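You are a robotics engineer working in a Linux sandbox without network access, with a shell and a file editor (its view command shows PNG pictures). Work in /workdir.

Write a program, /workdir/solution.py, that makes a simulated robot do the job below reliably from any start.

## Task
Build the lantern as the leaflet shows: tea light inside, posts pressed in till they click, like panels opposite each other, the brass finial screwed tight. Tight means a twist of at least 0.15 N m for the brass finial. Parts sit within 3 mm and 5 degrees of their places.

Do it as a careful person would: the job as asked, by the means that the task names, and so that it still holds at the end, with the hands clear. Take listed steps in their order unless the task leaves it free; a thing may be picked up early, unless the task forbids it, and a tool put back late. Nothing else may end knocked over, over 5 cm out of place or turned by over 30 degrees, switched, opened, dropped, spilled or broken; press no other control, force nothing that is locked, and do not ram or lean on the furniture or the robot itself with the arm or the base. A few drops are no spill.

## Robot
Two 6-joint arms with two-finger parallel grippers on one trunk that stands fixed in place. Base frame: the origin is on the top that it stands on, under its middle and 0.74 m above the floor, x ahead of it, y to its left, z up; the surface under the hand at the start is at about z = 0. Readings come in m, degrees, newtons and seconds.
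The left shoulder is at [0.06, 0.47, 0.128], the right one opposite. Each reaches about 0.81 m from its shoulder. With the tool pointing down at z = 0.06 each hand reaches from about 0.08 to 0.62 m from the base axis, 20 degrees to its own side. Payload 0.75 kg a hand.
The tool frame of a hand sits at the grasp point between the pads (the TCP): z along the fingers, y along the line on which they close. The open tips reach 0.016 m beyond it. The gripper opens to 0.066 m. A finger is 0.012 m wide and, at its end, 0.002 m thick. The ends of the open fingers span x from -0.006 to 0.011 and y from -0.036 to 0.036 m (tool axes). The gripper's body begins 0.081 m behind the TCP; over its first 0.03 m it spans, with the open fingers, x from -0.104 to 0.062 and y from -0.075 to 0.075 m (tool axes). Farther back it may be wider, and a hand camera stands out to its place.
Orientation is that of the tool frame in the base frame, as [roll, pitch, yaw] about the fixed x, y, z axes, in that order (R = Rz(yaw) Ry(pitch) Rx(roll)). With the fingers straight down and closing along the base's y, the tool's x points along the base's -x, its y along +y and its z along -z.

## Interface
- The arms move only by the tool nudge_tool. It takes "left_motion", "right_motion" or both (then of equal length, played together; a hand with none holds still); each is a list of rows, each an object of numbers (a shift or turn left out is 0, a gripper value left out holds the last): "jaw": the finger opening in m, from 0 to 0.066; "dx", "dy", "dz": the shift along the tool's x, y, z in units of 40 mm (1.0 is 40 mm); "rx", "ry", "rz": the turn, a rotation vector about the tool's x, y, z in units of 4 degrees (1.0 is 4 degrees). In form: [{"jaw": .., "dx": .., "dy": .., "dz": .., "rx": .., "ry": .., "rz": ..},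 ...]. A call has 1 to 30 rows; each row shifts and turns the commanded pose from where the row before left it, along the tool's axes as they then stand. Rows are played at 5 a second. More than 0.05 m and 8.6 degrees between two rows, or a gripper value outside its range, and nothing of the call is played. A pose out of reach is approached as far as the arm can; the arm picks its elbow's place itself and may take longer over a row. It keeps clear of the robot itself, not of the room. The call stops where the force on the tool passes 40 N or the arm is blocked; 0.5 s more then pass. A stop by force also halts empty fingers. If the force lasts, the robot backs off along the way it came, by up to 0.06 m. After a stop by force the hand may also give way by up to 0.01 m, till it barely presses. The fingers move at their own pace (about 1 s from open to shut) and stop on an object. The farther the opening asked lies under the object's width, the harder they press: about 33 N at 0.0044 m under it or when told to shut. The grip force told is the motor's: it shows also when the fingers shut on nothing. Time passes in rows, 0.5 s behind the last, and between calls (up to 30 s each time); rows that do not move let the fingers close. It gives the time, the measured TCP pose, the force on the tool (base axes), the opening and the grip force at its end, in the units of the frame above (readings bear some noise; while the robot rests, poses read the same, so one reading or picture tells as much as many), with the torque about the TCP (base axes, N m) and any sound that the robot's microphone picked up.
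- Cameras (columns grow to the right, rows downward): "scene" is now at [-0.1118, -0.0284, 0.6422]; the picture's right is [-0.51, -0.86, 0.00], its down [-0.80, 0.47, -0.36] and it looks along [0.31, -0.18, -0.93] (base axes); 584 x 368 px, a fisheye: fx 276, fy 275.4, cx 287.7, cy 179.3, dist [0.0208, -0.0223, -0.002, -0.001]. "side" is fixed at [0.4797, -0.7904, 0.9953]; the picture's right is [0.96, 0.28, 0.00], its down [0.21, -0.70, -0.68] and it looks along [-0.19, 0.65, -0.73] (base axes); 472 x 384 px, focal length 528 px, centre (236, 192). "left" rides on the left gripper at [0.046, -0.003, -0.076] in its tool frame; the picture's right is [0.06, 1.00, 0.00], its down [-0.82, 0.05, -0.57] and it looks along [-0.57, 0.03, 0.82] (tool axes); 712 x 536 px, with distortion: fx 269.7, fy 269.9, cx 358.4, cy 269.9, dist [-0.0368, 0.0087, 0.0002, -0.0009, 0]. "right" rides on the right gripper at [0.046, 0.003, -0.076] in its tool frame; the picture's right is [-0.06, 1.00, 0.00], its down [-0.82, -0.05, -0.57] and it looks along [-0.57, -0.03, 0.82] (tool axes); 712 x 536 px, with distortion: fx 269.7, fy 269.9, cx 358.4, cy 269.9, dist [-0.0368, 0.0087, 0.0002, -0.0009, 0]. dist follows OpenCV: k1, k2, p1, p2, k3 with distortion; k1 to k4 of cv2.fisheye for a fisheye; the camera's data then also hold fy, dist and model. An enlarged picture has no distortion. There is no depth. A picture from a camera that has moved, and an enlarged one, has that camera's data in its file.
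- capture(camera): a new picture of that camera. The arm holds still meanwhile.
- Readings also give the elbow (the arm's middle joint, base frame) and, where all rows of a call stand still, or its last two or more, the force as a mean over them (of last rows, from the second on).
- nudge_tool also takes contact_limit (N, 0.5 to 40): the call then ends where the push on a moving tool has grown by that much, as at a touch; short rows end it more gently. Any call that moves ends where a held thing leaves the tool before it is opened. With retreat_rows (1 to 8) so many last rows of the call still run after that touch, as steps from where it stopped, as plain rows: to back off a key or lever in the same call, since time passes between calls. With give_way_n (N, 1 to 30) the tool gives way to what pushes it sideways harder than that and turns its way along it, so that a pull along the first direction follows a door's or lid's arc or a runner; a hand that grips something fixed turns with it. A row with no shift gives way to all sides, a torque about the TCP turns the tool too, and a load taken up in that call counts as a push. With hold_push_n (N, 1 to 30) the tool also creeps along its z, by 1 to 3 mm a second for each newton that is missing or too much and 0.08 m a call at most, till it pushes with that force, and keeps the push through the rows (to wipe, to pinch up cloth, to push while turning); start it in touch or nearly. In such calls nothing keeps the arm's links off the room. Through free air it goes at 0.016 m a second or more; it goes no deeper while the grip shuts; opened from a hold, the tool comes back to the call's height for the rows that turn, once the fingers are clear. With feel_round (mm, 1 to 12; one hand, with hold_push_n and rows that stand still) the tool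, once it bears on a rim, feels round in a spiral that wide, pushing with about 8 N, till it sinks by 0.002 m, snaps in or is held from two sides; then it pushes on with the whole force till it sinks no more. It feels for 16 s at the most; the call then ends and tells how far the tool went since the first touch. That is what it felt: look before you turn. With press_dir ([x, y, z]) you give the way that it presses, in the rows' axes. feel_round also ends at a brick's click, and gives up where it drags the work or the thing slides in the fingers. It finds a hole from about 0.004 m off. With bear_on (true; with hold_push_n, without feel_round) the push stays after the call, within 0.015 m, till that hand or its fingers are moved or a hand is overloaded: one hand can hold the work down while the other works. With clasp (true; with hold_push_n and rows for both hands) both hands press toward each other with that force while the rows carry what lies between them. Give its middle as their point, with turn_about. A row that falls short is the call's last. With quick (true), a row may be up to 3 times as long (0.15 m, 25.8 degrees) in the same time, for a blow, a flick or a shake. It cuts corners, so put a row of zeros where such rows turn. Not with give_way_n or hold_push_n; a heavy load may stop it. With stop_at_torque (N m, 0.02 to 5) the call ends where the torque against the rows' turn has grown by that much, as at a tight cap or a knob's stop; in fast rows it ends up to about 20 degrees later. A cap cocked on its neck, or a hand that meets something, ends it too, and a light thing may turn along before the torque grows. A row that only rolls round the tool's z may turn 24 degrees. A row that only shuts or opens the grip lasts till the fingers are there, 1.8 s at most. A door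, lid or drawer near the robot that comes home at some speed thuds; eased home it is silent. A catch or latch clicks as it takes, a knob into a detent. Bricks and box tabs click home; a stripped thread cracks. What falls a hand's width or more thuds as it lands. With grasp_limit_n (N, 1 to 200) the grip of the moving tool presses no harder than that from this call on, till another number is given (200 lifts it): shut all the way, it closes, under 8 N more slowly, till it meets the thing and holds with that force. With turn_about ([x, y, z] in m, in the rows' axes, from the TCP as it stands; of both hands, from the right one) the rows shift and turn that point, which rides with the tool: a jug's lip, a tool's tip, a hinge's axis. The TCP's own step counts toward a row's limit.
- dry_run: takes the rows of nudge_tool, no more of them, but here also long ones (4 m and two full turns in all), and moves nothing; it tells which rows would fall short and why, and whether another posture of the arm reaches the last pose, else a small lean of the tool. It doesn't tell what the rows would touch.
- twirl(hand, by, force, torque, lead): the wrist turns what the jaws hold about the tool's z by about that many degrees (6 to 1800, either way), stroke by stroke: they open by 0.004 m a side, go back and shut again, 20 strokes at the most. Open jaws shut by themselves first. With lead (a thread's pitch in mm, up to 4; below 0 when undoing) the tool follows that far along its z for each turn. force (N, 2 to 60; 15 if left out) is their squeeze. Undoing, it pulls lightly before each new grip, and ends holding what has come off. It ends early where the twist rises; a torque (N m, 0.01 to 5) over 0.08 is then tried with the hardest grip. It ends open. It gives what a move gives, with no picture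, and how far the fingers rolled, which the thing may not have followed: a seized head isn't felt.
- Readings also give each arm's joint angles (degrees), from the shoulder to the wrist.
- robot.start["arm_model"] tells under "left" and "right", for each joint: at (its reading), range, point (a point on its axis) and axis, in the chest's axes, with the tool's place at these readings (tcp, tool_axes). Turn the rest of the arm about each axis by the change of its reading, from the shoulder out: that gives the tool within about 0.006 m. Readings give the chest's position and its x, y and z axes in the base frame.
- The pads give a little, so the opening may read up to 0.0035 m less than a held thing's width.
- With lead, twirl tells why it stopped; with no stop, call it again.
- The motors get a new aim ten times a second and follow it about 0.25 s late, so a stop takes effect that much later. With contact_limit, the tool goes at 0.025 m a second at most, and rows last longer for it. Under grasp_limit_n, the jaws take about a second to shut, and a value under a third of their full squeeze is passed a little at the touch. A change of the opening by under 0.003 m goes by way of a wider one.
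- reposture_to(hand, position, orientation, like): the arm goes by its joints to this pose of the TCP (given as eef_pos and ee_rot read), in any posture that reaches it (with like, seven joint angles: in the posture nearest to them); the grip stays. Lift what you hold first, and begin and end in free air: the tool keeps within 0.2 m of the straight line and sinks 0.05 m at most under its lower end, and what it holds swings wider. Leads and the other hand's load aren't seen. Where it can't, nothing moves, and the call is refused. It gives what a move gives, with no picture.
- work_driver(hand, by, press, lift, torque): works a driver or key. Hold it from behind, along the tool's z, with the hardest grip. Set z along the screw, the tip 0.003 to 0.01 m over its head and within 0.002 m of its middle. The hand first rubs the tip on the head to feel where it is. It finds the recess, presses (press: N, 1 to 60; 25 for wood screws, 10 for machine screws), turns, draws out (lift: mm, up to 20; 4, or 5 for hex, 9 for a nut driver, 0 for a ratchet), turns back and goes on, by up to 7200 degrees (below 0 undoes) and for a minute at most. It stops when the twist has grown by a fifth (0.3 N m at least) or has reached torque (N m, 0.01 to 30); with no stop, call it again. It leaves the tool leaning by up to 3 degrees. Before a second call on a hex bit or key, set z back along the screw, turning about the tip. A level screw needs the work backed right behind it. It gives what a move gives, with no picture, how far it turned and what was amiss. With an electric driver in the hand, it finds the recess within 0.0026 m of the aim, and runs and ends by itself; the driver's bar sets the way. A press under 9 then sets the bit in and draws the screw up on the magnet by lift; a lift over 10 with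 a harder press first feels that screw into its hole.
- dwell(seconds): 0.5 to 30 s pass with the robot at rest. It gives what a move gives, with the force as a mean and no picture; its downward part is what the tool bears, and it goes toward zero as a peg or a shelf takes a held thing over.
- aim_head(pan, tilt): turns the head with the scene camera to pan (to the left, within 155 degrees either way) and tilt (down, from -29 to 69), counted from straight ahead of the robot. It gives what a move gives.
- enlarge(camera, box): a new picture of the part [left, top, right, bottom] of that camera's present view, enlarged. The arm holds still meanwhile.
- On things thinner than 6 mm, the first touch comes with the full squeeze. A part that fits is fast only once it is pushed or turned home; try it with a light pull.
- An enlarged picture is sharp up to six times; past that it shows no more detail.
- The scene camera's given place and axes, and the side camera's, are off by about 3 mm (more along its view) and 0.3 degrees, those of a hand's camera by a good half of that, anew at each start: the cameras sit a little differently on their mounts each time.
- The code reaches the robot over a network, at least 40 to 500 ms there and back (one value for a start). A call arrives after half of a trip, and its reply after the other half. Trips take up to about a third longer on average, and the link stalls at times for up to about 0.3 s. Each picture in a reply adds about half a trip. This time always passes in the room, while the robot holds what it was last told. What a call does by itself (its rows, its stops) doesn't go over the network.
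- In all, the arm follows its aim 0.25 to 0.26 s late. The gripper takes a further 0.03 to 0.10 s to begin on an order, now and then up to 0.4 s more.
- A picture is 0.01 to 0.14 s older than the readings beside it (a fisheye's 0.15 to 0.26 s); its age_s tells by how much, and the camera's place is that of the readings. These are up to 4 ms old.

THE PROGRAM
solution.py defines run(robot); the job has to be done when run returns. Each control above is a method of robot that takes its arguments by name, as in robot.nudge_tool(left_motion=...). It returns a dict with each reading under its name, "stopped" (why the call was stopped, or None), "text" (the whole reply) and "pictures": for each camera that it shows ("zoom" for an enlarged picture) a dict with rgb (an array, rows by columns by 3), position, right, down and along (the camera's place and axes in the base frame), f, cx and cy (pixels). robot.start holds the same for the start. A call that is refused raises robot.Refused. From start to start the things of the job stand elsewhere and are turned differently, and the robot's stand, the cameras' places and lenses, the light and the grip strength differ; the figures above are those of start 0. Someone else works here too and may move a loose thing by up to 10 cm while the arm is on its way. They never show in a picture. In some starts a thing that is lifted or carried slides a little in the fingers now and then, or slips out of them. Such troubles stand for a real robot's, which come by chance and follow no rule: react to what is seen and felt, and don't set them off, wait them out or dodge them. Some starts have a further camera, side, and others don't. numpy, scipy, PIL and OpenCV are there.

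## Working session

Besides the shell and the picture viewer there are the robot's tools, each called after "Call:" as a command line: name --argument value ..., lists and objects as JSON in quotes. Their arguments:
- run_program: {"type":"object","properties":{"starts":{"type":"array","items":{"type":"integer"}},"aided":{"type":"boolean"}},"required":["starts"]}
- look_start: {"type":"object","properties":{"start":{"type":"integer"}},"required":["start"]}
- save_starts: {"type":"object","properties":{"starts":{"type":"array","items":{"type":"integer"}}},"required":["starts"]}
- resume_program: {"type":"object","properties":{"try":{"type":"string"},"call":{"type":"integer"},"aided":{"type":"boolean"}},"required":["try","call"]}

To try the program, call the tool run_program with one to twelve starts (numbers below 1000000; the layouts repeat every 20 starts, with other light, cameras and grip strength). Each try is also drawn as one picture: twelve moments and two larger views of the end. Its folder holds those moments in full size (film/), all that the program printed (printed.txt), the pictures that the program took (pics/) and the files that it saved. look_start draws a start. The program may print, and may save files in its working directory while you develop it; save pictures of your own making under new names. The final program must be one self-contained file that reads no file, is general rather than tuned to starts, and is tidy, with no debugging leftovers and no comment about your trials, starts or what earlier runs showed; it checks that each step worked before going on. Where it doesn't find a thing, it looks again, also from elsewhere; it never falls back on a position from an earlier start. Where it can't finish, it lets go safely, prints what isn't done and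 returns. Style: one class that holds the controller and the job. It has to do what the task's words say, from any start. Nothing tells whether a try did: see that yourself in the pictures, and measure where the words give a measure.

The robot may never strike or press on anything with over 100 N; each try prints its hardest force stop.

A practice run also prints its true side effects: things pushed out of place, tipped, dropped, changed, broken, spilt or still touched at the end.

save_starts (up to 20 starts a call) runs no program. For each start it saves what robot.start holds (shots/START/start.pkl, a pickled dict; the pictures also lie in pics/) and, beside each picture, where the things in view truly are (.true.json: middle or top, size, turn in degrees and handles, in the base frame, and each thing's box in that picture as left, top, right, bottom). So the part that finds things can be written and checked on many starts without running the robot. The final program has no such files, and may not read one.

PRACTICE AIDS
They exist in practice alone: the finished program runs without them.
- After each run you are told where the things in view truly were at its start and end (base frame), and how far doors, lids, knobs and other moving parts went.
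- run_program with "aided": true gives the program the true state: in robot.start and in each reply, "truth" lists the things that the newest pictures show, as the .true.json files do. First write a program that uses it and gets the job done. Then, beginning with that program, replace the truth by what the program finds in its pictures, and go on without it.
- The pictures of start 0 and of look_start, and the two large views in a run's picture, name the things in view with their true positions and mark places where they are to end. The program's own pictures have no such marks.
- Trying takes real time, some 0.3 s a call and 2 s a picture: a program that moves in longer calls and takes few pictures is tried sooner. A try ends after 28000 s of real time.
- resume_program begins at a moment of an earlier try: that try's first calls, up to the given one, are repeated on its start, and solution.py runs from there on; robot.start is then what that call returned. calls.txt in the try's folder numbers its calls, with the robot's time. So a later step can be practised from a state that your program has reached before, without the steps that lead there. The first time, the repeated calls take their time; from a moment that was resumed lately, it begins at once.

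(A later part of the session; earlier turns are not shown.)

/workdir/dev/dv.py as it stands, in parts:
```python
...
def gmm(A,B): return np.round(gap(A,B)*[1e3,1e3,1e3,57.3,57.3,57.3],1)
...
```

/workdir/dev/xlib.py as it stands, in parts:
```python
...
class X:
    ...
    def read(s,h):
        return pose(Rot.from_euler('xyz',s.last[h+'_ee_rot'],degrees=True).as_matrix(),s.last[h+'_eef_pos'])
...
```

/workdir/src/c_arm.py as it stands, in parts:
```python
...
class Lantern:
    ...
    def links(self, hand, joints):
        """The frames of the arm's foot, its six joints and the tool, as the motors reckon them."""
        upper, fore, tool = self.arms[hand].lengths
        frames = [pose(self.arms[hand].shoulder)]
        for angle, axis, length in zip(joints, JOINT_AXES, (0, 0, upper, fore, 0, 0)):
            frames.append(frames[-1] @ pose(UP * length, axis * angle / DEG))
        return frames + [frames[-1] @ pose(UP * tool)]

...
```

View /workdir/out/a.png

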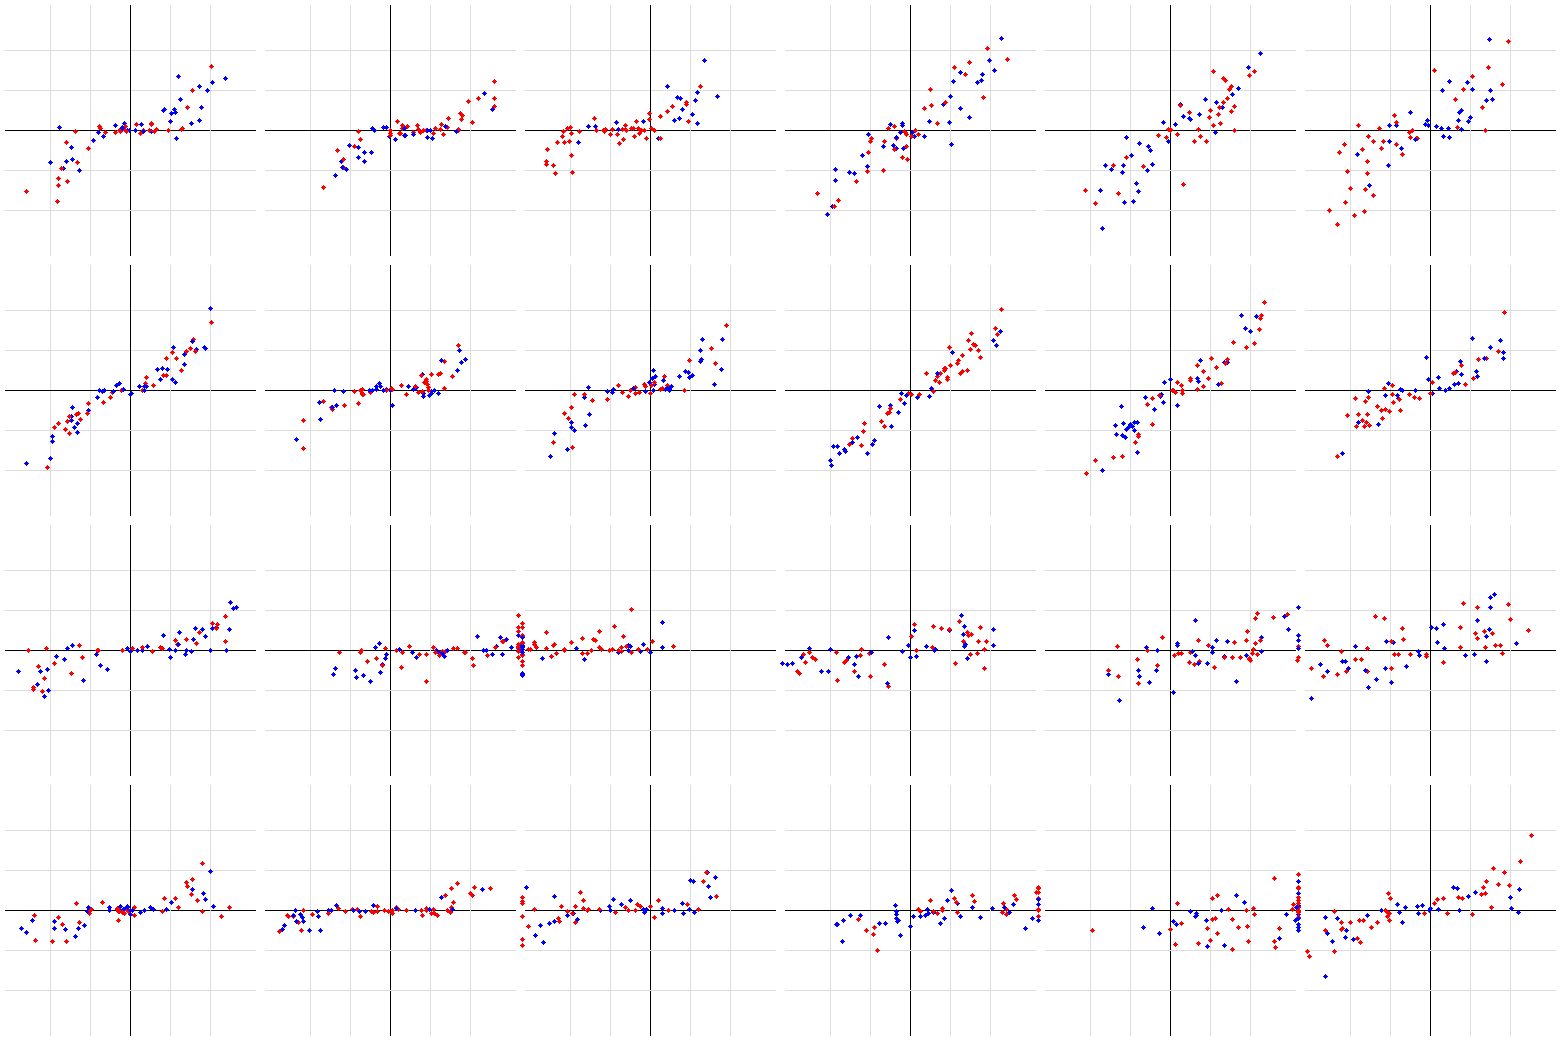

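```bash
cd /workdir; sed -n '14,16p;160,161p' runs/011_start7/calls.txt | cut -c1-400; cat > dev/k8.py <<'E'
import pickle,numpy as np,glob
exec(''.join(open(f).read() for f in sorted(glob.glob('src/*.py')))+open('dev/dv.py').read())
D=pickle.load(open('runs/011_start7/D.pkl','rb')); r=57.296
class R: start=pickle.load(open('shots/7/start.pkl','rb'))
x=Lantern(R())
for h in('left','right'):
    print(h)
    S=[d for d in D if d[0]=='after' and d[1]==h]
    for k in (0,1):
        for d in S[k::2]: print((d[5]-d[4][-1])*r,gmm(x.links(h,d[4][-1])[7],x.links(h,d[5])[7]))
        print()
    S=[d for d in D if d[0]=='step' and d[1]==h]; U=np.array([d[4][0]-d[2] for d in S])*r; V=np.array([d[5]-d[2] for d in S])*r
    from scipy.optimize import least_squares
    res=[]
    for j in range(6):
        f=lambda p:np.sign(U[:,j]-p[0])*np.maximum(abs(U[:,j]-p[0])-p[1],0)-V[:,j]
        o=least_squares(f,[0,0.3]); res.append(o.fun); print(j,o.x,o.fun.std(),np.corrcoef(o.fun[1:],o.fun[:-1])[0,1],np.linalg.lstsq(np.c_[U,V[:,[k for k in range(6) if k!=j]]],o.fun,rcond=None)[0])
    print(np.corrcoef(res))
E
python3 dev/k8.py
```

```text
14 16.2 s nudge_tool
15 16.9 s nudge_tool
16 17.7 s nudge_tool
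160 151.1 s nudge_tool
161 152.9 s nudge_tool
left
[ 0.5  -0.71  0.58 -0.21  0.21  0.25] [-0.2  4.3  1.1 -0.1  0.1  0.2]
[ 0.78 -1.09  1.11 -0.52  0.2   0.88] [-0.9  6.6  0.6 -0.2  0.1  0. ]
[ 0.48 -0.78  0.68 -0.23  0.36  0.33] [-1.1  4.8  0.8 -0.   0.2  0.1]
[ 0.4  -0.88  0.77 -0.16  0.3   0.13] [-1.6  4.9  0.9 -0.   0.2  0.2]
[ 0.44 -0.88  0.74 -0.02  0.18  0.08] [-0.7  5.   1.   0.   0.   0.3]
[ 0.45 -1.01  0.91 -0.01  0.29  0.1 ] [-1.5  5.9  0.7  0.1  0.1  0.3]

[-0.25  0.28 -0.05  0.28 -0.08 -0.03] [-0.4 -0.9 -1.8  0.3 -0.1 -0.3]
[-0.27  0.02  0.04  0.39 -0.47 -0.26] [ 0.3 -1.  -0.3 -0.  -0.4  0.1]
[-0.3  -0.11  0.16  0.14 -0.2  -0.06] [-1.5 -0.6 -0.2 -0.  -0.2 -0.2]
[-0.22  0.25 -0.18  0.14  0.1   0.02] [-0.6 -1.1 -0.8  0.2 -0.  -0.3]
[-0.18  0.2  -0.2   0.03 -0.03  0.09] [-0.2 -1.4 -0.1 -0.  -0.1 -0.3]
[-0.13 -0.39  0.11  0.27  0.06 -0.  ] [-1.   0.9  1.6 -0.  -0.3 -0.2]

0 [0.  0.4] 0.1609715935161236 0.28658880939452575 [-0.   -0.03  0.06 -0.19  0.26  0.14  0.14 -0.1   0.14 -0.36 -0.24]
1 [0.31 0.49] 0.09627778014992261 0.09887203684050076 [-0.01  0.01 -0.06  0.02 -0.02  0.09  0.1   0.24 -0.02  0.02 -0.1 ]
2 [-0.38  0.49] 0.1465485421188941 0.1636670658032389 [ 0.04  0.   -0.02 -0.05 -0.27 -0.01 -0.08  0.09  0.08  0.32  0.01]
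3 [-0.01  0.15] 0.19484235545455747 -0.17198727265995883 [-0.11 -0.05 -0.01  0.03  0.09 -0.22  0.2   0.13  0.06 -0.06  0.39]
4 [0.15 0.17] 0.22472380022049385 0.43864857446928657 [ 0.11 -0.13 -0.17  0.16 -0.03  0.09 -0.2   0.2   0.57 -0.1  -0.14]
5 [-0.13  0.26] 0.278431493071032 0.21539897100108057 [ 0.36  0.02  0.02 -0.56 -0.02 -0.   -0.66 -0.08 -0.22  0.71 -0.02]
[[ 1.   -0.09 -0.08 -0.56  0.4   0.62]
 [-0.09  1.   -0.37 -0.04  0.21  0.04]
 [-0.08 -0.37  1.   -0.11 -0.55  0.09]
 [-0.56 -0.04 -0.11  1.   -0.05 -0.75]
 [ 0.4   0.21 -0.55 -0.05  1.    0.18]
 [ 0.62  0.04  0.09 -0.75  0.18  1.  ]]
right
[ 0.54 -0.6   0.99 -0.32 -0.32  0.64] [-3.9 -1.6 -1.4 -0.1 -0.2 -0. ]
[ 0.35 -0.51  0.93 -0.27 -0.27  0.64] [-2.9 -2.1 -1.7 -0.2 -0.1 -0.2]
[ 0.18 -0.26  0.6  -0.2   0.    0.25] [-1.8 -2.  -1.6 -0.4  0.  -0.1]
[ 0.14 -0.62  1.05 -0.19 -0.44  0.32] [-2.  -2.7 -1.6 -0.  -0.1 -0.1]
[ 0.19 -0.5   0.92  0.01 -0.32  0.22] [-2.7 -2.  -1.8 -0.1  0.1  0. ]
[ 0.32 -0.51  0.98 -0.35 -0.16  0.34] [-2.8 -2.8 -2.  -0.4 -0.1  0. ]

[-0.12  0.53  0.2  -0.05 -0.59  0.05] [ 1.8  1.2 -4.3 -0.1  0.  -0.1]
[-0.4   0.49  0.14  0.11 -0.35 -0.37] [ 2.6 -0.1 -3.9 -0.2  0.2 -0. ]
[-0.28  0.39  0.3   0.13 -0.31 -0.15] [ 1.4 -0.4 -4.2 -0.3  0.3 -0.1]
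[-0.45  0.66  0.13  0.25 -0.59 -0.73] [ 3.   0.9 -4.9 -0.2  0.3  0.3]
[-0.32  0.73 -0.12  0.15 -0.58 -0.1 ] [ 3.1  2.1 -3.9  0.   0.1 -0.2]
[-0.2   0.23  0.45 -0.02 -0.33 -0.03] [ 1.  -1.  -3.9 -0.3  0.2 -0.1]

0 [-0.05  0.27] 0.10715104717129681 0.14343261922895656 [-0.   -0.04  0.06 -0.17  0.18  0.07  0.06 -0.15  0.23 -0.19 -0.14]
1 [-0.04  0.52] 0.10048756862850028 0.08247400346293635 [-0.05 -0.02 -0.11 -0.22  0.05 -0.07  0.07  0.25  0.29 -0.05  0.16]
2 [-0.15  0.44] 0.14067370335534493 0.35589430123183835 [ 0.01 -0.04  0.01  0.03 -0.44 -0.05 -0.03  0.19 -0.06  0.53  0.06]
3 [0.12 0.13] 0.12747380956680135 -0.14697196065918378 [-0.16  0.05 -0.09  0.02 -0.05 -0.01  0.24 -0.09  0.17  0.1   0.04]
4 [0.12 0.13] 0.14575418912005952 0.00973524098944632 [ 0.06  0.07 -0.18 -0.13  0.   -0.06 -0.14 -0.09  0.44  0.14  0.07]
5 [-0.13  0.35] 0.15442609678896332 0.14068834896392118 [ 0.15 -0.08 -0.09 -0.11  0.    0.01 -0.29  0.28  0.2   0.11  0.07]
[[ 1.   -0.1   0.15 -0.45 -0.1   0.51]
 [-0.1   1.   -0.4   0.06  0.31 -0.16]
 [ 0.15 -0.4   1.   -0.16 -0.67  0.18]
 [-0.45  0.06 -0.16  1.    0.11 -0.2 ]
 [-0.1   0.31 -0.67  0.11  1.   -0.13]
 [ 0.51 -0.16  0.18 -0.2  -0.13  1.  ]]
```

```bash
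cd /workdir; ls; ls src dev runs; wc -l src/*.py; cat src/a_geom.py
```

```text
__pycache__
dev
out
pics
runs
shots
solution.py
src
start0
dev:
build.sh
devtail.py
dv.py
e1.py
e2.py
e3.py
e4.py
e5.py
e6.py
geo.py
k1.py
k2.py
k3.py
k4.py
k5.py
k6.py
k7.py
k8.py
kin.py
lay.py
loc.py
m1.py
m2.py
m3.py
m4.py
m5.py
m6.py
m7.py
meas.py
t1.py
t2.py
t3.py
t4.py
xlib.py

runs:
002_start1
003_start1
004_start1
005_start1
006_start16
006_start7
006_start9
007_start10
007_start16
007_start7
007_start9
008_start1
009_start1
010_start1
011_start1
011_start7

src:
a_geom.py
b_vision.py
c_arm.py
d_plan.py
e_job.py
  210 src/a_geom.py
  261 src/b_vision.py
  357 src/c_arm.py
   54 src/d_plan.py
   75 src/e_job.py
  957 total
"""Builds the art deco lantern of the leaflet with two arms.

All places are kept in the board's frame: its origin lies on the table under the middle of the
lantern, its axes run along the grid that is printed on the mat.  That grid tells where each camera
truly is, and so also how the arms' readings err.  Parts are found by fitting the edges of their
known shapes to the pictures.  Lengths are in metres and angles in degrees, unless said otherwise.
"""
from types import SimpleNamespace

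import cv2
import numpy as np
from scipy.spatial.transform import Rotation

MM = 0.001
DEG = np.pi / 180
UP = np.array([0.0, 0.0, 1.0])
HANDS = ("left", "right")
CORNERS = ((1, -1), (-1, -1), (1, 1), (-1, 1))


# ---------------------------------------------------------------------------- poses

def pose(at=(0, 0, 0), turn=(0, 0, 0)):
    """The pose with this origin, turned by this rotation vector."""
    result = np.eye(4)
    result[:3, :3] = cv2.Rodrigues(np.array(turn, float) * DEG)[0]
    result[:3, 3] = at
    return result


def inverse(frame):
    result = np.eye(4)
    result[:3, :3] = frame[:3, :3].T
    result[:3, 3] = -frame[:3, 3] @ frame[:3, :3]
    return result


def carry(frame, points):
    """Points given in a frame, in the axes in which the frame is given."""
    return np.asarray(points) @ frame[:3, :3].T + frame[:3, 3]


def gap(start, end):
    """Shift and turn (radians) from one pose to another, along the outer axes."""
    turn = Rotation.from_matrix(end[:3, :3] @ start[:3, :3].T).as_rotvec()
    return np.r_[end[:3, 3] - start[:3, 3], turn]


def moved(frame, step):
    """The pose after a step as gap() gives it."""
    result = pose(turn=np.asarray(step[3:]) / DEG) @ frame
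    result[:3, 3] = frame[:3, 3] + step[:3]
    return result


def raised(frame, height):
    return pose(UP * height) @ frame


def yaw_of(frame):
    return np.arctan2(frame[1, 0] - frame[0, 1], frame[0, 0] + frame[1, 1]) / DEG


def lean_of(frame):
    return np.arccos(np.clip(frame[2, 2], -1, 1)) / DEG


def unit(vectors):
    return vectors / (np.linalg.norm(vectors, axis=-1, keepdims=True) + 1e-12)


# ---------------------------------------------------------------------------- shapes, drawn in mm

def ring(z, width, sides=4, at=(0, 0), depth=None):
    angles = (np.arange(sides) + 0.5) * 2 * np.pi / sides
    radius = 0.5 / np.cos(np.pi / sides)
    return np.c_[at[0] + width * radius * np.cos(angles),
                 at[1] + (depth or width) * radius * np.sin(angles), np.full(sides, z)] * MM


def loft(low, high):
    """The convex solid between two rings.  Its edges hold both ends and both faces' normals."""
    def ahead(points):
        return np.roll(points, -1, 0)
    sides = unit(np.cross(ahead(low) - low, high - low))
    top = np.tile(unit(np.cross(high[1] - high[0], high[2] - high[1])), (len(low), 1))
    normals = np.r_[sides, top[:1], -top[:1]]
    corners = np.r_[low, high]
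    edges = np.r_[np.stack([low, ahead(low), sides, -top], 1), np.stack([high, ahead(high), sides, top], 1),
                  np.stack([low, high, sides, np.roll(sides, 1, 0)], 1)]
    return SimpleNamespace(corners=corners, edges=edges,
                           planes=np.c_[normals, -(corners @ normals.T).max(0)])


def prism(low, high, width, sides=4, at=(0, 0), top=None):
    return loft(ring(low, width, sides, at), ring(high, top or width, sides, at))


def block(xs, ys, zs):
    return loft(*[ring(z, xs[1] - xs[0], 4, (np.mean(xs), np.mean(ys)), ys[1] - ys[0]) for z in zs])


def marks(points, normal=UP, closed=True):
    """Lines that show on a face, such as the rim of a hole."""
    normals = np.tile(normal, (len(points), 1))
    return np.stack([points, np.roll(points, -1, 0), normals, normals], 1)[:None if closed else -1]


def along_edges(edges, spacing):
    """Evenly spread points on edges, and the edge of each."""
    counts = np.maximum(np.linalg.norm(edges[:, 1] - edges[:, 0], axis=1) / spacing, 1).astype(int)
    shares = np.concatenate([(np.arange(count) + 0.5) / count for count in counts])
    edges = np.repeat(edges, counts, 0)
    return edges[:, 0] + shares[:, None] * (edges[:, 1] - edges[:, 0]), edges


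def shape(solids, lines=(), spacing=2, dark=False, **facts):
    """A thing made of convex solids: points on its edges for the cameras, and a skin for clearances."""
    outline = np.concatenate([solid.edges for solid in solids])
    points, edges = along_edges(np.concatenate([outline, *lines]), spacing * MM)
    corners = np.concatenate([solid.corners for solid in solids])
    skin = np.r_[corners, along_edges(outline, 0.011)[0]]
    skin = skin[np.unique(np.round(skin / 0.004), axis=0, return_index=True)[1]]
    return SimpleNamespace(solids=solids, points=points, tangents=unit(edges[:, 1] - edges[:, 0]),
                           faces=edges[:, 2:], corners=corners, skin=skin, dark=dark, **facts)


def placed(solids, frame):
    back = inverse(frame)
    return [SimpleNamespace(corners=carry(frame, solid.corners), planes=solid.planes @ back) for solid in solids]


def distances(points, solids):
    """How far each point lies outside each solid (below zero inside it)."""
    planes = np.concatenate([solid.planes for solid in solids])
    starts = np.cumsum([0] + [len(solid.planes) for solid in solids[:-1]])
    return np.maximum.reduceat(points @ planes[:, :3].T + planes[:, 3], starts, 1)


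def in_sight(points, eye, solids):
    """Which points no solid hides from the eye."""
    if not solids or not len(points):
        return np.ones(len(points), bool)
    planes = np.concatenate([solid.planes for solid in solids])
    starts = np.cumsum([0] + [len(solid.planes) for solid in solids[:-1]])
    here = points @ planes[:, :3].T + planes[:, 3] + 0.15 * MM
    slope = planes[:, :3] @ eye + planes[:, 3] - here
    cross = -here / np.where(abs(slope) < 1e-9, 1e-9, slope)
    enter = np.maximum.reduceat(np.where(slope < 0, np.maximum(cross, 0), 0), starts, 1)
    leave = np.minimum.reduceat(np.where(slope < 0, 1, np.minimum(cross, 1)), starts, 1)
    return (enter >= leave).all(1)


def groove_lines():
    lines = []
    for yaw in (0, 90, 180, 270):
        side = pose(turn=(0, 0, yaw))
        lines += [marks(carry(side, np.array([[8, y, 10], [8, y, 116]]) * MM), side[:3, 0], False) for y in (-2, 2)]
    return lines


def finger(opening, side):
    """The two solids of one finger in the tool's frame."""
    inner = opening / MM / 2
    rings = [ring(z, width, 4, (x, side * (inner + near + thick / 2)), thick) for z, width, x, near, thick in
             ((-75, 60, 0, 6, 24), (-35, 41, 0, 3, 22), (16, 12, 2, 0, 3))]
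    return [loft(rings[0], rings[1]), loft(rings[1], rings[2])]


# ---------------------------------------------------------------------------- the kit and the robot

MAT = 9 * MM
PITCH = np.array([0.00998, 0.01])
GRID_START = np.array([0.0001, 0.005])
SOCKET = 48
SOCKETS = [(x * SOCKET, y * SOCKET) for x, y in CORNERS]

# width: between the fingers; turns: how many ways round it looks the same; grip: height of the fingertips on it
SHAPES = {
    "base": shape([prism(0, 11.7, 135.6), prism(11.7, 22.2, 124)],
                  [marks(ring(22.2, 40.2, 24))] + [marks(ring(22.2, 16.8, 4, at)) for at in SOCKETS], 3, True),
    "tea light": shape([prism(0, 23.8, 37.7, 24), prism(23.8, 40, 9, 8, top=3)], [marks(ring(23.8, 30, 24))],
                       width=0.038, turns=24, grip=0.012),
    "post": shape([prism(0, 116, 16), prism(116, 121, 6.2, 12), prism(121, 124, 6.2, 12, top=2.5)], groove_lines(), 3, True,
                  width=0.016, turns=4, grip=0.046),
    "panel": shape([block((-43.5, 43.5), (-1.5, 1.5), (0, 104))], spacing=3, width=0.003, turns=2, grip=0.082),
    "roof": shape([prism(0, 8.1, 124), prism(8.1, 22, 55.6), prism(22, 45, 7.7), prism(45, 57, 5.8, 12)],
                  [marks(ring(8.1, 7.5, 12, at)) for at in SOCKETS], 3, True, width=0.056, turns=4, grip=0.010),
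    "copper step": shape([prism(0, 12, 41.7)], [marks(ring(12, 9))], width=0.042, turns=4, grip=0.002),
    "black step": shape([prism(0, 12, 27.8)], [marks(ring(12, 9))], 1.5, True, width=0.028, turns=4, grip=0.002),
    "finial": shape([prism(0, 14.5, 23, 12), prism(14.5, 21.5, 15, 12), prism(21.5, 27.5, 8.8, 12),
                     prism(27.5, 36, 8.8, 12, top=1.5)], width=0.023, turns=12, grip=0.003),
}

BOARD = block((-100, 200), (-295, 295), (0, 9))
HOLDER = block((-72, 27), (149, 246), (9, 29))
RACK = block((-72, 114), (-259, -151), (9, 29))
TABLE = block((-900, 900), (-900, 900), (-50, 0))
SURROUNDINGS = [loft(ring(0, 215, 4, (318, 8), 450), ring(270, 110, 4, (370, 8), 450))] + [
    block((-12, 280), sorted((side * near, side * 560)), (0, top))
    for side in (1, -1) for near, top in ((312, 60), (335, 125))]

PAD = np.array([0.001, 0.0, 0.009])
LENS = block((40, 61), (-9, 9), (-90, -70))
PALM = [block((-32, 31), (-77, 77), (-104, -74)), block((-33, 28), (-26, 26), (-215, -104)),
        block((-104, -33), (-28, 28), (-136, -92))]
FINGER_SKIN = np.minimum(shape(finger(0, 1)).skin, [1, 1, 0.014])
PALM_SKIN = shape(PALM + [LENS]).skin
MAST = [prism(0, 30, 124, 8), prism(30, 600, 70, 8)]
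PEDESTAL = prism(0, 170, 190, 8)
```

```bash
cd /workdir; cat src/b_vision.py
```

```text
# ---------------------------------------------------------------------------- pictures

def lens_pose(picture):
    result = pose(picture["position"])
    axes = np.array([picture["right"], picture["down"], picture["along"]]).T
    result[:3, :3] = Rotation.from_matrix(axes).as_matrix()
    return result


def raw_pixels(picture, local):
    """Where points in the camera's frame lie in its plain, distorted picture."""
    side = np.linalg.norm(local[:, :2], axis=1, keepdims=True) + 1e-9
    angle = np.arctan2(side, local[:, 2:])
    first, second = picture.get("dist", (0, 0))[:2]
    radius = angle if picture.get("model") == "fisheye" else np.tan(np.minimum(angle, 1.1))
    radius = radius * (1 + first * radius ** 2 + second * radius ** 4)
    return local[:, :2] / side * radius * picture["f"] + [picture["cx"], picture["cy"]]


def pixels(view, points):
    local = (points - view.lens[:3, 3]) @ view.lens[:3, :3]
    return local[..., :2] / np.maximum(local[..., 2:], 1e-3) * view.f + view.centre


def rays(view, spots):
    flat = (spots - view.centre) / view.f
    return unit(np.concatenate([flat, np.ones_like(flat[..., :1])], -1))


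def on_plane(lens, directions, height=MAT):
    """Where rays of the camera meet a level plane, and after what length."""
    directions = directions @ lens[:3, :3].T
    lengths = (height - lens[2, 3]) / np.minimum(directions[..., 2], -1e-3)
    return lens[:3, 3] + directions * lengths[..., None], lengths


def sample(image, spots):
    spots = spots.astype(np.float32)
    return cv2.remap(image, spots[..., 0], spots[..., 1], cv2.INTER_LINEAR, borderMode=cv2.BORDER_REPLICATE)


def within(view, spots, margin=3):
    return ((spots > margin) & (spots < np.array(view.rgb.shape[1::-1]) - 1 - margin)).all(-1)


def disc(size):
    return cv2.getStructuringElement(cv2.MORPH_ELLIPSE, (int(size) | 1,) * 2)


def bare_mat(points, eye, margin=0.0):
    """Which points of the mat's plane are mat that the board's own fittings leave in sight."""
    def inside(where, solid, extra):
        low, high = solid.corners.min(0)[:2], solid.corners.max(0)[:2]
        return ((where[..., :2] > low - extra) & (where[..., :2] < high + extra)).all(-1)
    bare = inside(points, BOARD, -margin)
    for solid in (SHAPES["base"].solids[0], HOLDER, RACK):
        for share in (0, 0.018 / (eye[2] - MAT)):
            bare &= ~inside(points + (eye - points) * share, solid, margin)
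    return bare


def grid_lines(view):
    """Rays to points on the mat's bright lines, which way each line runs, their weights, and rays to the mat."""
    height, width = view.rgb.shape[:2]
    logs = np.log(view.rgb.astype(np.float32) + 8)
    coarse = rays(view, np.stack(np.meshgrid(np.arange(2, width, 4), np.arange(2, height, 4)), -1))
    ground, lengths = on_plane(view.lens, coarse)
    smooth = cv2.GaussianBlur(logs, (0, 0), 1.5)
    green, light = smooth[..., 1] - smooth[..., 0], smooth[..., 1]
    likely = bare_mat(ground, view.lens[:3, 3], 0.005) & (light[2::4, 2::4] > np.log(60))
    if likely.sum() < 50:
        return None
    level = np.percentile(green[2::4, 2::4][likely], 70)
    usual = np.median(light[2::4, 2::4][likely & (green[2::4, 2::4] > level - 0.03)])
    blur = max(1.0, view.f * 0.01 / np.median(lengths[likely]) / 14)
    mat = ((green > level - 0.06) & (light > usual - 0.5)).astype(np.uint8)
    mat = cv2.morphologyEx(mat, cv2.MORPH_CLOSE, disc(3 * blur))
    row, column = np.nonzero(cv2.erode(mat, disc(6 * blur)))
    grey = cv2.GaussianBlur(logs.mean(-1), (0, 0), blur)
    gx, gy, xx, yy, xy = [cv2.Sobel(grey, cv2.CV_32F, a, b)[row, column] / scale
                          for a, b, scale in ((1, 0, 8), (0, 1, 8), (2, 0, 4), (0, 2, 4), (1, 1, 4))]
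    spread = np.hypot((xx - yy) / 2, xy)
    bend = (xx + yy) / 2 - spread
    angle = 0.5 * np.arctan2(-2 * xy, yy - xx)
    across = np.c_[np.cos(angle), np.sin(angle)]
    offset = across * (-(gx * across[:, 0] + gy * across[:, 1]) / np.minimum(bend, -1e-9))[:, None]
    crest = np.flatnonzero((bend * blur ** 2 < -0.006) & (abs(offset).max(1) < 0.55) & (spread > -0.3 * bend))
    if len(crest) < 200:
        return None
    crest = np.random.default_rng(0).permutation(crest)[:6000]
    spots = np.c_[column, row][crest] + offset[crest]
    directions = rays(view, spots)
    planes = unit(np.cross(directions, rays(view, spots + across[crest, ::-1] * [-1, 1]))) @ view.lens[:3, :3].T
    square = abs(planes[:, :2]).min(1) < 0.22
    weights = np.minimum(bend[crest] / np.median(bend[crest]), 2.0)
    return SimpleNamespace(rays=directions[square], axes=abs(planes[square, :2]).argmax(1), weights=weights[square],
                           blur=blur, mat=coarse[cv2.erode(mat, disc(3))[2::4, 2::4] > 0])


def off_grid(values, axes):
    return (values - GRID_START[axes] + PITCH[axes] / 2) % PITCH[axes] - PITCH[axes] / 2


def grow_grid(view, lines, patch, middle):
    """Fits the camera's pose to a patch of grid lines and then, as it gets surer, to all of them."""
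    each, axes = np.arange(len(lines.axes)), lines.axes
    ground = on_plane(view.lens, lines.rays)[0]
    warps = np.stack(np.meshgrid(*[np.arange(-0.16, 0.161, 0.02)] * 2), -1).reshape(-1, 2)
    goal = np.zeros(len(axes))
    for axis in (0, 1):
        chosen = patch & (axes == axis)
        spans = (warps + np.eye(2)[axis]) @ (ground[chosen] - middle)[:, :2].T
        waves = np.exp(2j * np.pi * spans / PITCH[axis]) @ lines.weights[chosen]
        best = abs(waves).argmax()
        start = middle[axis] - off_grid(middle[axis] + np.angle(waves[best]) / 2 / np.pi * PITCH[axis], axis)
        goal[chosen] = start + spans[best]
    patch = patch & (abs(off_grid(goal, axes)) < 0.002)
    goal -= off_grid(goal, axes)
    lens, prior = view.lens, np.diag([0.02 ** -2] * 3 + [0.07 ** -2] * 3)
    certainty = prior
    for turn in range(14):
        ground, lengths = on_plane(lens, lines.rays)
        reach = ground - lens[:3, 3]
        pull = np.eye(3)[axes]
        pull[:, 2] = -reach[each, axes] / np.minimum(reach[:, 2], -0.005)
        slopes = np.c_[pull, np.cross(reach, pull)]
        noise = np.linalg.norm(pull, axis=1) * lengths / view.f * lines.blur
        if turn < 3:
            errors = ground[each, axes] - goal
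            weights = patch / (1 + (errors / 0.003) ** 2)
        else:
            errors = off_grid(ground[each, axes], axes)
            doubt = (slopes @ np.linalg.inv(certainty) * slopes).sum(1)
            weights = (doubt < MM ** 2) / (1 + errors ** 2 / ((0.6 * noise) ** 2 + doubt)) ** 2
        weights = weights * lines.weights / noise ** 2
        certainty = slopes.T @ (slopes * weights[:, None]) + prior
        lens = moved(lens, -np.linalg.solve(certainty, slopes.T @ (weights * errors) + prior @ gap(view.lens, lens)))
    return lens, np.linalg.inv(certainty), np.mean(abs(errors) < np.minimum(0.8 * noise, MM))


def locate(view, squares=0):
    """The camera's true pose and its covariance, from the mat's grid.

    The pose in view.lens must be right to half a square, or to so many squares more; then the mat's outline decides.
    """
    lines = grid_lines(view)
    if lines is None or len(lines.axes) < 150:
        return None
    ground, lengths = on_plane(view.lens, lines.rays)
    seeds = ground[::max(1, len(ground) // 60)]
    near = np.linalg.norm(ground - seeds[:, None], axis=2) < 0.025
    merits = np.minimum(*[near @ (lines.weights * (lines.axes == axis) * lengths) for axis in (0, 1)])
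    for _ in range(4):
        best = merits.argmax()
        lens, covariance, agreeing = grow_grid(view, lines, near[best], seeds[best])
        if agreeing > 0.7:
            break
        merits = merits * (np.linalg.norm(seeds - seeds[best], axis=1) > 0.03)
    else:
        return None
    if squares:
        mat = on_plane(lens, lines.mat[::max(1, len(lines.mat) // 3000)])[0]
        steps = range(-squares, squares + 1)
        shifts = np.array([(x * PITCH[0], y * PITCH[1], 0) for x in steps for y in steps])
        lens[:3, 3] += shifts[np.argmax([bare_mat(mat + shift, lens[:3, 3] + shift).sum() for shift in shifts])]
    return lens, covariance


def edge_image(view):
    """The picture without the grid's thin lines, in tones whose steps weigh alike in light and shade."""
    line = view.f * 0.0011 / max(view.lens[2, 3] * 1.2, 0.1) + 2.5
    tones = cv2.GaussianBlur(np.sqrt(view.rgb.astype(np.float32) + 4), (0, 0), 0.7)
    return cv2.morphologyEx(tones, cv2.MORPH_OPEN, disc(line))


def edges_near(view, form, frame, spread):
    """For each edge point of a shape in sight: the picture's steps across it, and how the pose moves it."""
    eye = view.lens[:3, 3]
    local_eye = carry(inverse(frame), eye)
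    facing = np.einsum("nkj,nj->nk", form.faces, unit(local_eye - form.points))
    crease = (form.faces[:, 0] * form.faces[:, 1]).sum(1)
    drawn = (facing.max(1) > 0) & ((facing.min(1) < 0) | (crease < 0.6) | (crease > 0.9999))
    points = carry(frame, form.points)
    chosen = np.flatnonzero(drawn & within(view, pixels(view, points)))
    chosen = chosen[in_sight(form.points[chosen], local_eye, form.solids)]
    chosen = chosen[in_sight(points[chosen], eye, view.screens)]
    if len(chosen) < 8:
        return None
    points, outline = points[chosen], facing[chosen].min(1) < 0
    spots = pixels(view, points)
    along = unit(pixels(view, points + form.tangents[chosen] @ frame[:3, :3].T * 1e-4) - spots)
    across = along[:, ::-1] * [1, -1]
    pull = np.stack([((pixels(view, points + 1e-5 * axis) - spots) * across).sum(1) / 1e-5 for axis in np.eye(3)], 1)
    slopes = np.c_[pull, np.cross(points - frame[:3, 3], pull)]
    reach = int(np.clip(3 * np.linalg.norm(slopes @ spread, axis=1).max(), 5, 70))
    offsets = np.arange(-reach - 2, reach + 3)
    line = spots[:, None] + offsets[:, None] * across[:, None]
    profile = sum(sample(view.tones, line + shift * along[:, None]) for shift in (-2, 0, 2)) / 3
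    steps = np.sqrt(((profile[:, 2:] - profile[:, :-2]) ** 2).mean(2))
    before, here, after = steps[:, :-2], steps[:, 1:-1], steps[:, 2:]
    places = offsets[2:-2] + (before - after) / np.minimum(2 * (before + after - 2 * here), -1e-6)
    strengths = np.where(outline[:, None], here / (here + 1.5), 0.4 * here / (here + 0.4))
    if form.dark:
        outward = np.sign((pull * (form.faces[chosen].sum(1) @ frame[:3, :3].T)).sum(1))
        brighter = (profile[:, 3:-1] - profile[:, 1:-3]).sum(2) * outward[:, None] > 0
        strengths = np.where(brighter | ~outline[:, None], strengths, np.minimum(strengths, 0.25))
    strengths = strengths * ((here >= before) & (here > after))
    best = np.argsort(-strengths / (1 + (offsets[2:-2] / reach) ** 2), 1)[:, :4]
    return slopes, np.take_along_axis(places, best, 1).clip(-99, 99), np.take_along_axis(strengths, best, 1)


def fit(form, guess, spread, views):
    """The pose near the guess at which the shape's edges lie on the pictures' edges.

    The columns of spread are the likely errors of the guess.  A random search that narrows down comes first and
    least squares end it.  The result holds the pose, how well the edges match (0 to 1) and the covariance.
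    """
    random = np.random.default_rng(0)
    mean, root = np.zeros(6), np.eye(6)
    for stage in range(5):
        frame, start = moved(guess, spread @ mean), mean
        found = [edges_near(view, form, frame, spread @ root) for view in views]
        found = [each for each in found if each]
        if not found:
            return SimpleNamespace(pose=guess, match=0.0, points=0, covariance=spread @ spread.T)
        slopes, places, strengths = [np.concatenate(column) for column in zip(*found)]
        slopes = slopes @ spread
        if stage < 3:
            some = random.permutation(len(slopes))[:300]
            for _ in range(3):
                trials = mean + random.standard_normal((300, 6)) @ root.T
                slack = 1.0 + 0.4 * np.linalg.norm(slopes[some] @ root, axis=1)
                misses = (((trials - start) @ slopes[some].T)[..., None] - places[some]) / slack[:, None]
                scores = (strengths[some] / (1 + misses ** 2)).max(2).mean(1) - 0.002 * (trials ** 2).sum(1)
                best = trials[np.argsort(-scores)[:20]]
                mean = best.mean(0)
                root = np.linalg.cholesky(0.85 * np.cov(best.T) + 0.15 * root @ root.T)
            continue
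        for _ in range(4):
            misses = places - (slopes @ (mean - start))[:, None]
            votes = strengths / (1 + (misses / 1.2) ** 2) ** 2
            nearest = votes.argmax(1)[:, None]
            weights = np.take_along_axis(votes * strengths, nearest, 1)[:, 0]
            certainty = slopes.T @ (slopes * weights[:, None]) * 0.5 + np.eye(6)
            pull = 0.5 * slopes.T @ (weights * np.take_along_axis(misses, nearest, 1)[:, 0]) - mean
            mean = mean + np.linalg.solve(certainty, pull)
        root = np.linalg.cholesky(np.linalg.inv(certainty))
    return SimpleNamespace(pose=moved(guess, spread @ mean), points=len(slopes),
                           match=(strengths / (1 + (misses / 1.5) ** 2)).max(1).mean(),
                           covariance=spread @ root @ root.T @ spread.T)


def doubt(shifts, turns, axes=np.eye(4), about=(0, 0, 0)):
    """A spread for fit(): errors in mm and degrees along some axes, turning about a point beside the origin."""
    spread = np.zeros((6, 6))
    spread[:3, :3] = axes[:3, :3] * np.array(shifts) * MM
    spread[3:, 3:] = axes[:3, :3] * np.array(turns) * DEG
    spread[:3, 3:] = np.cross(about, spread[3:, 3:].T).T
    return spread
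```

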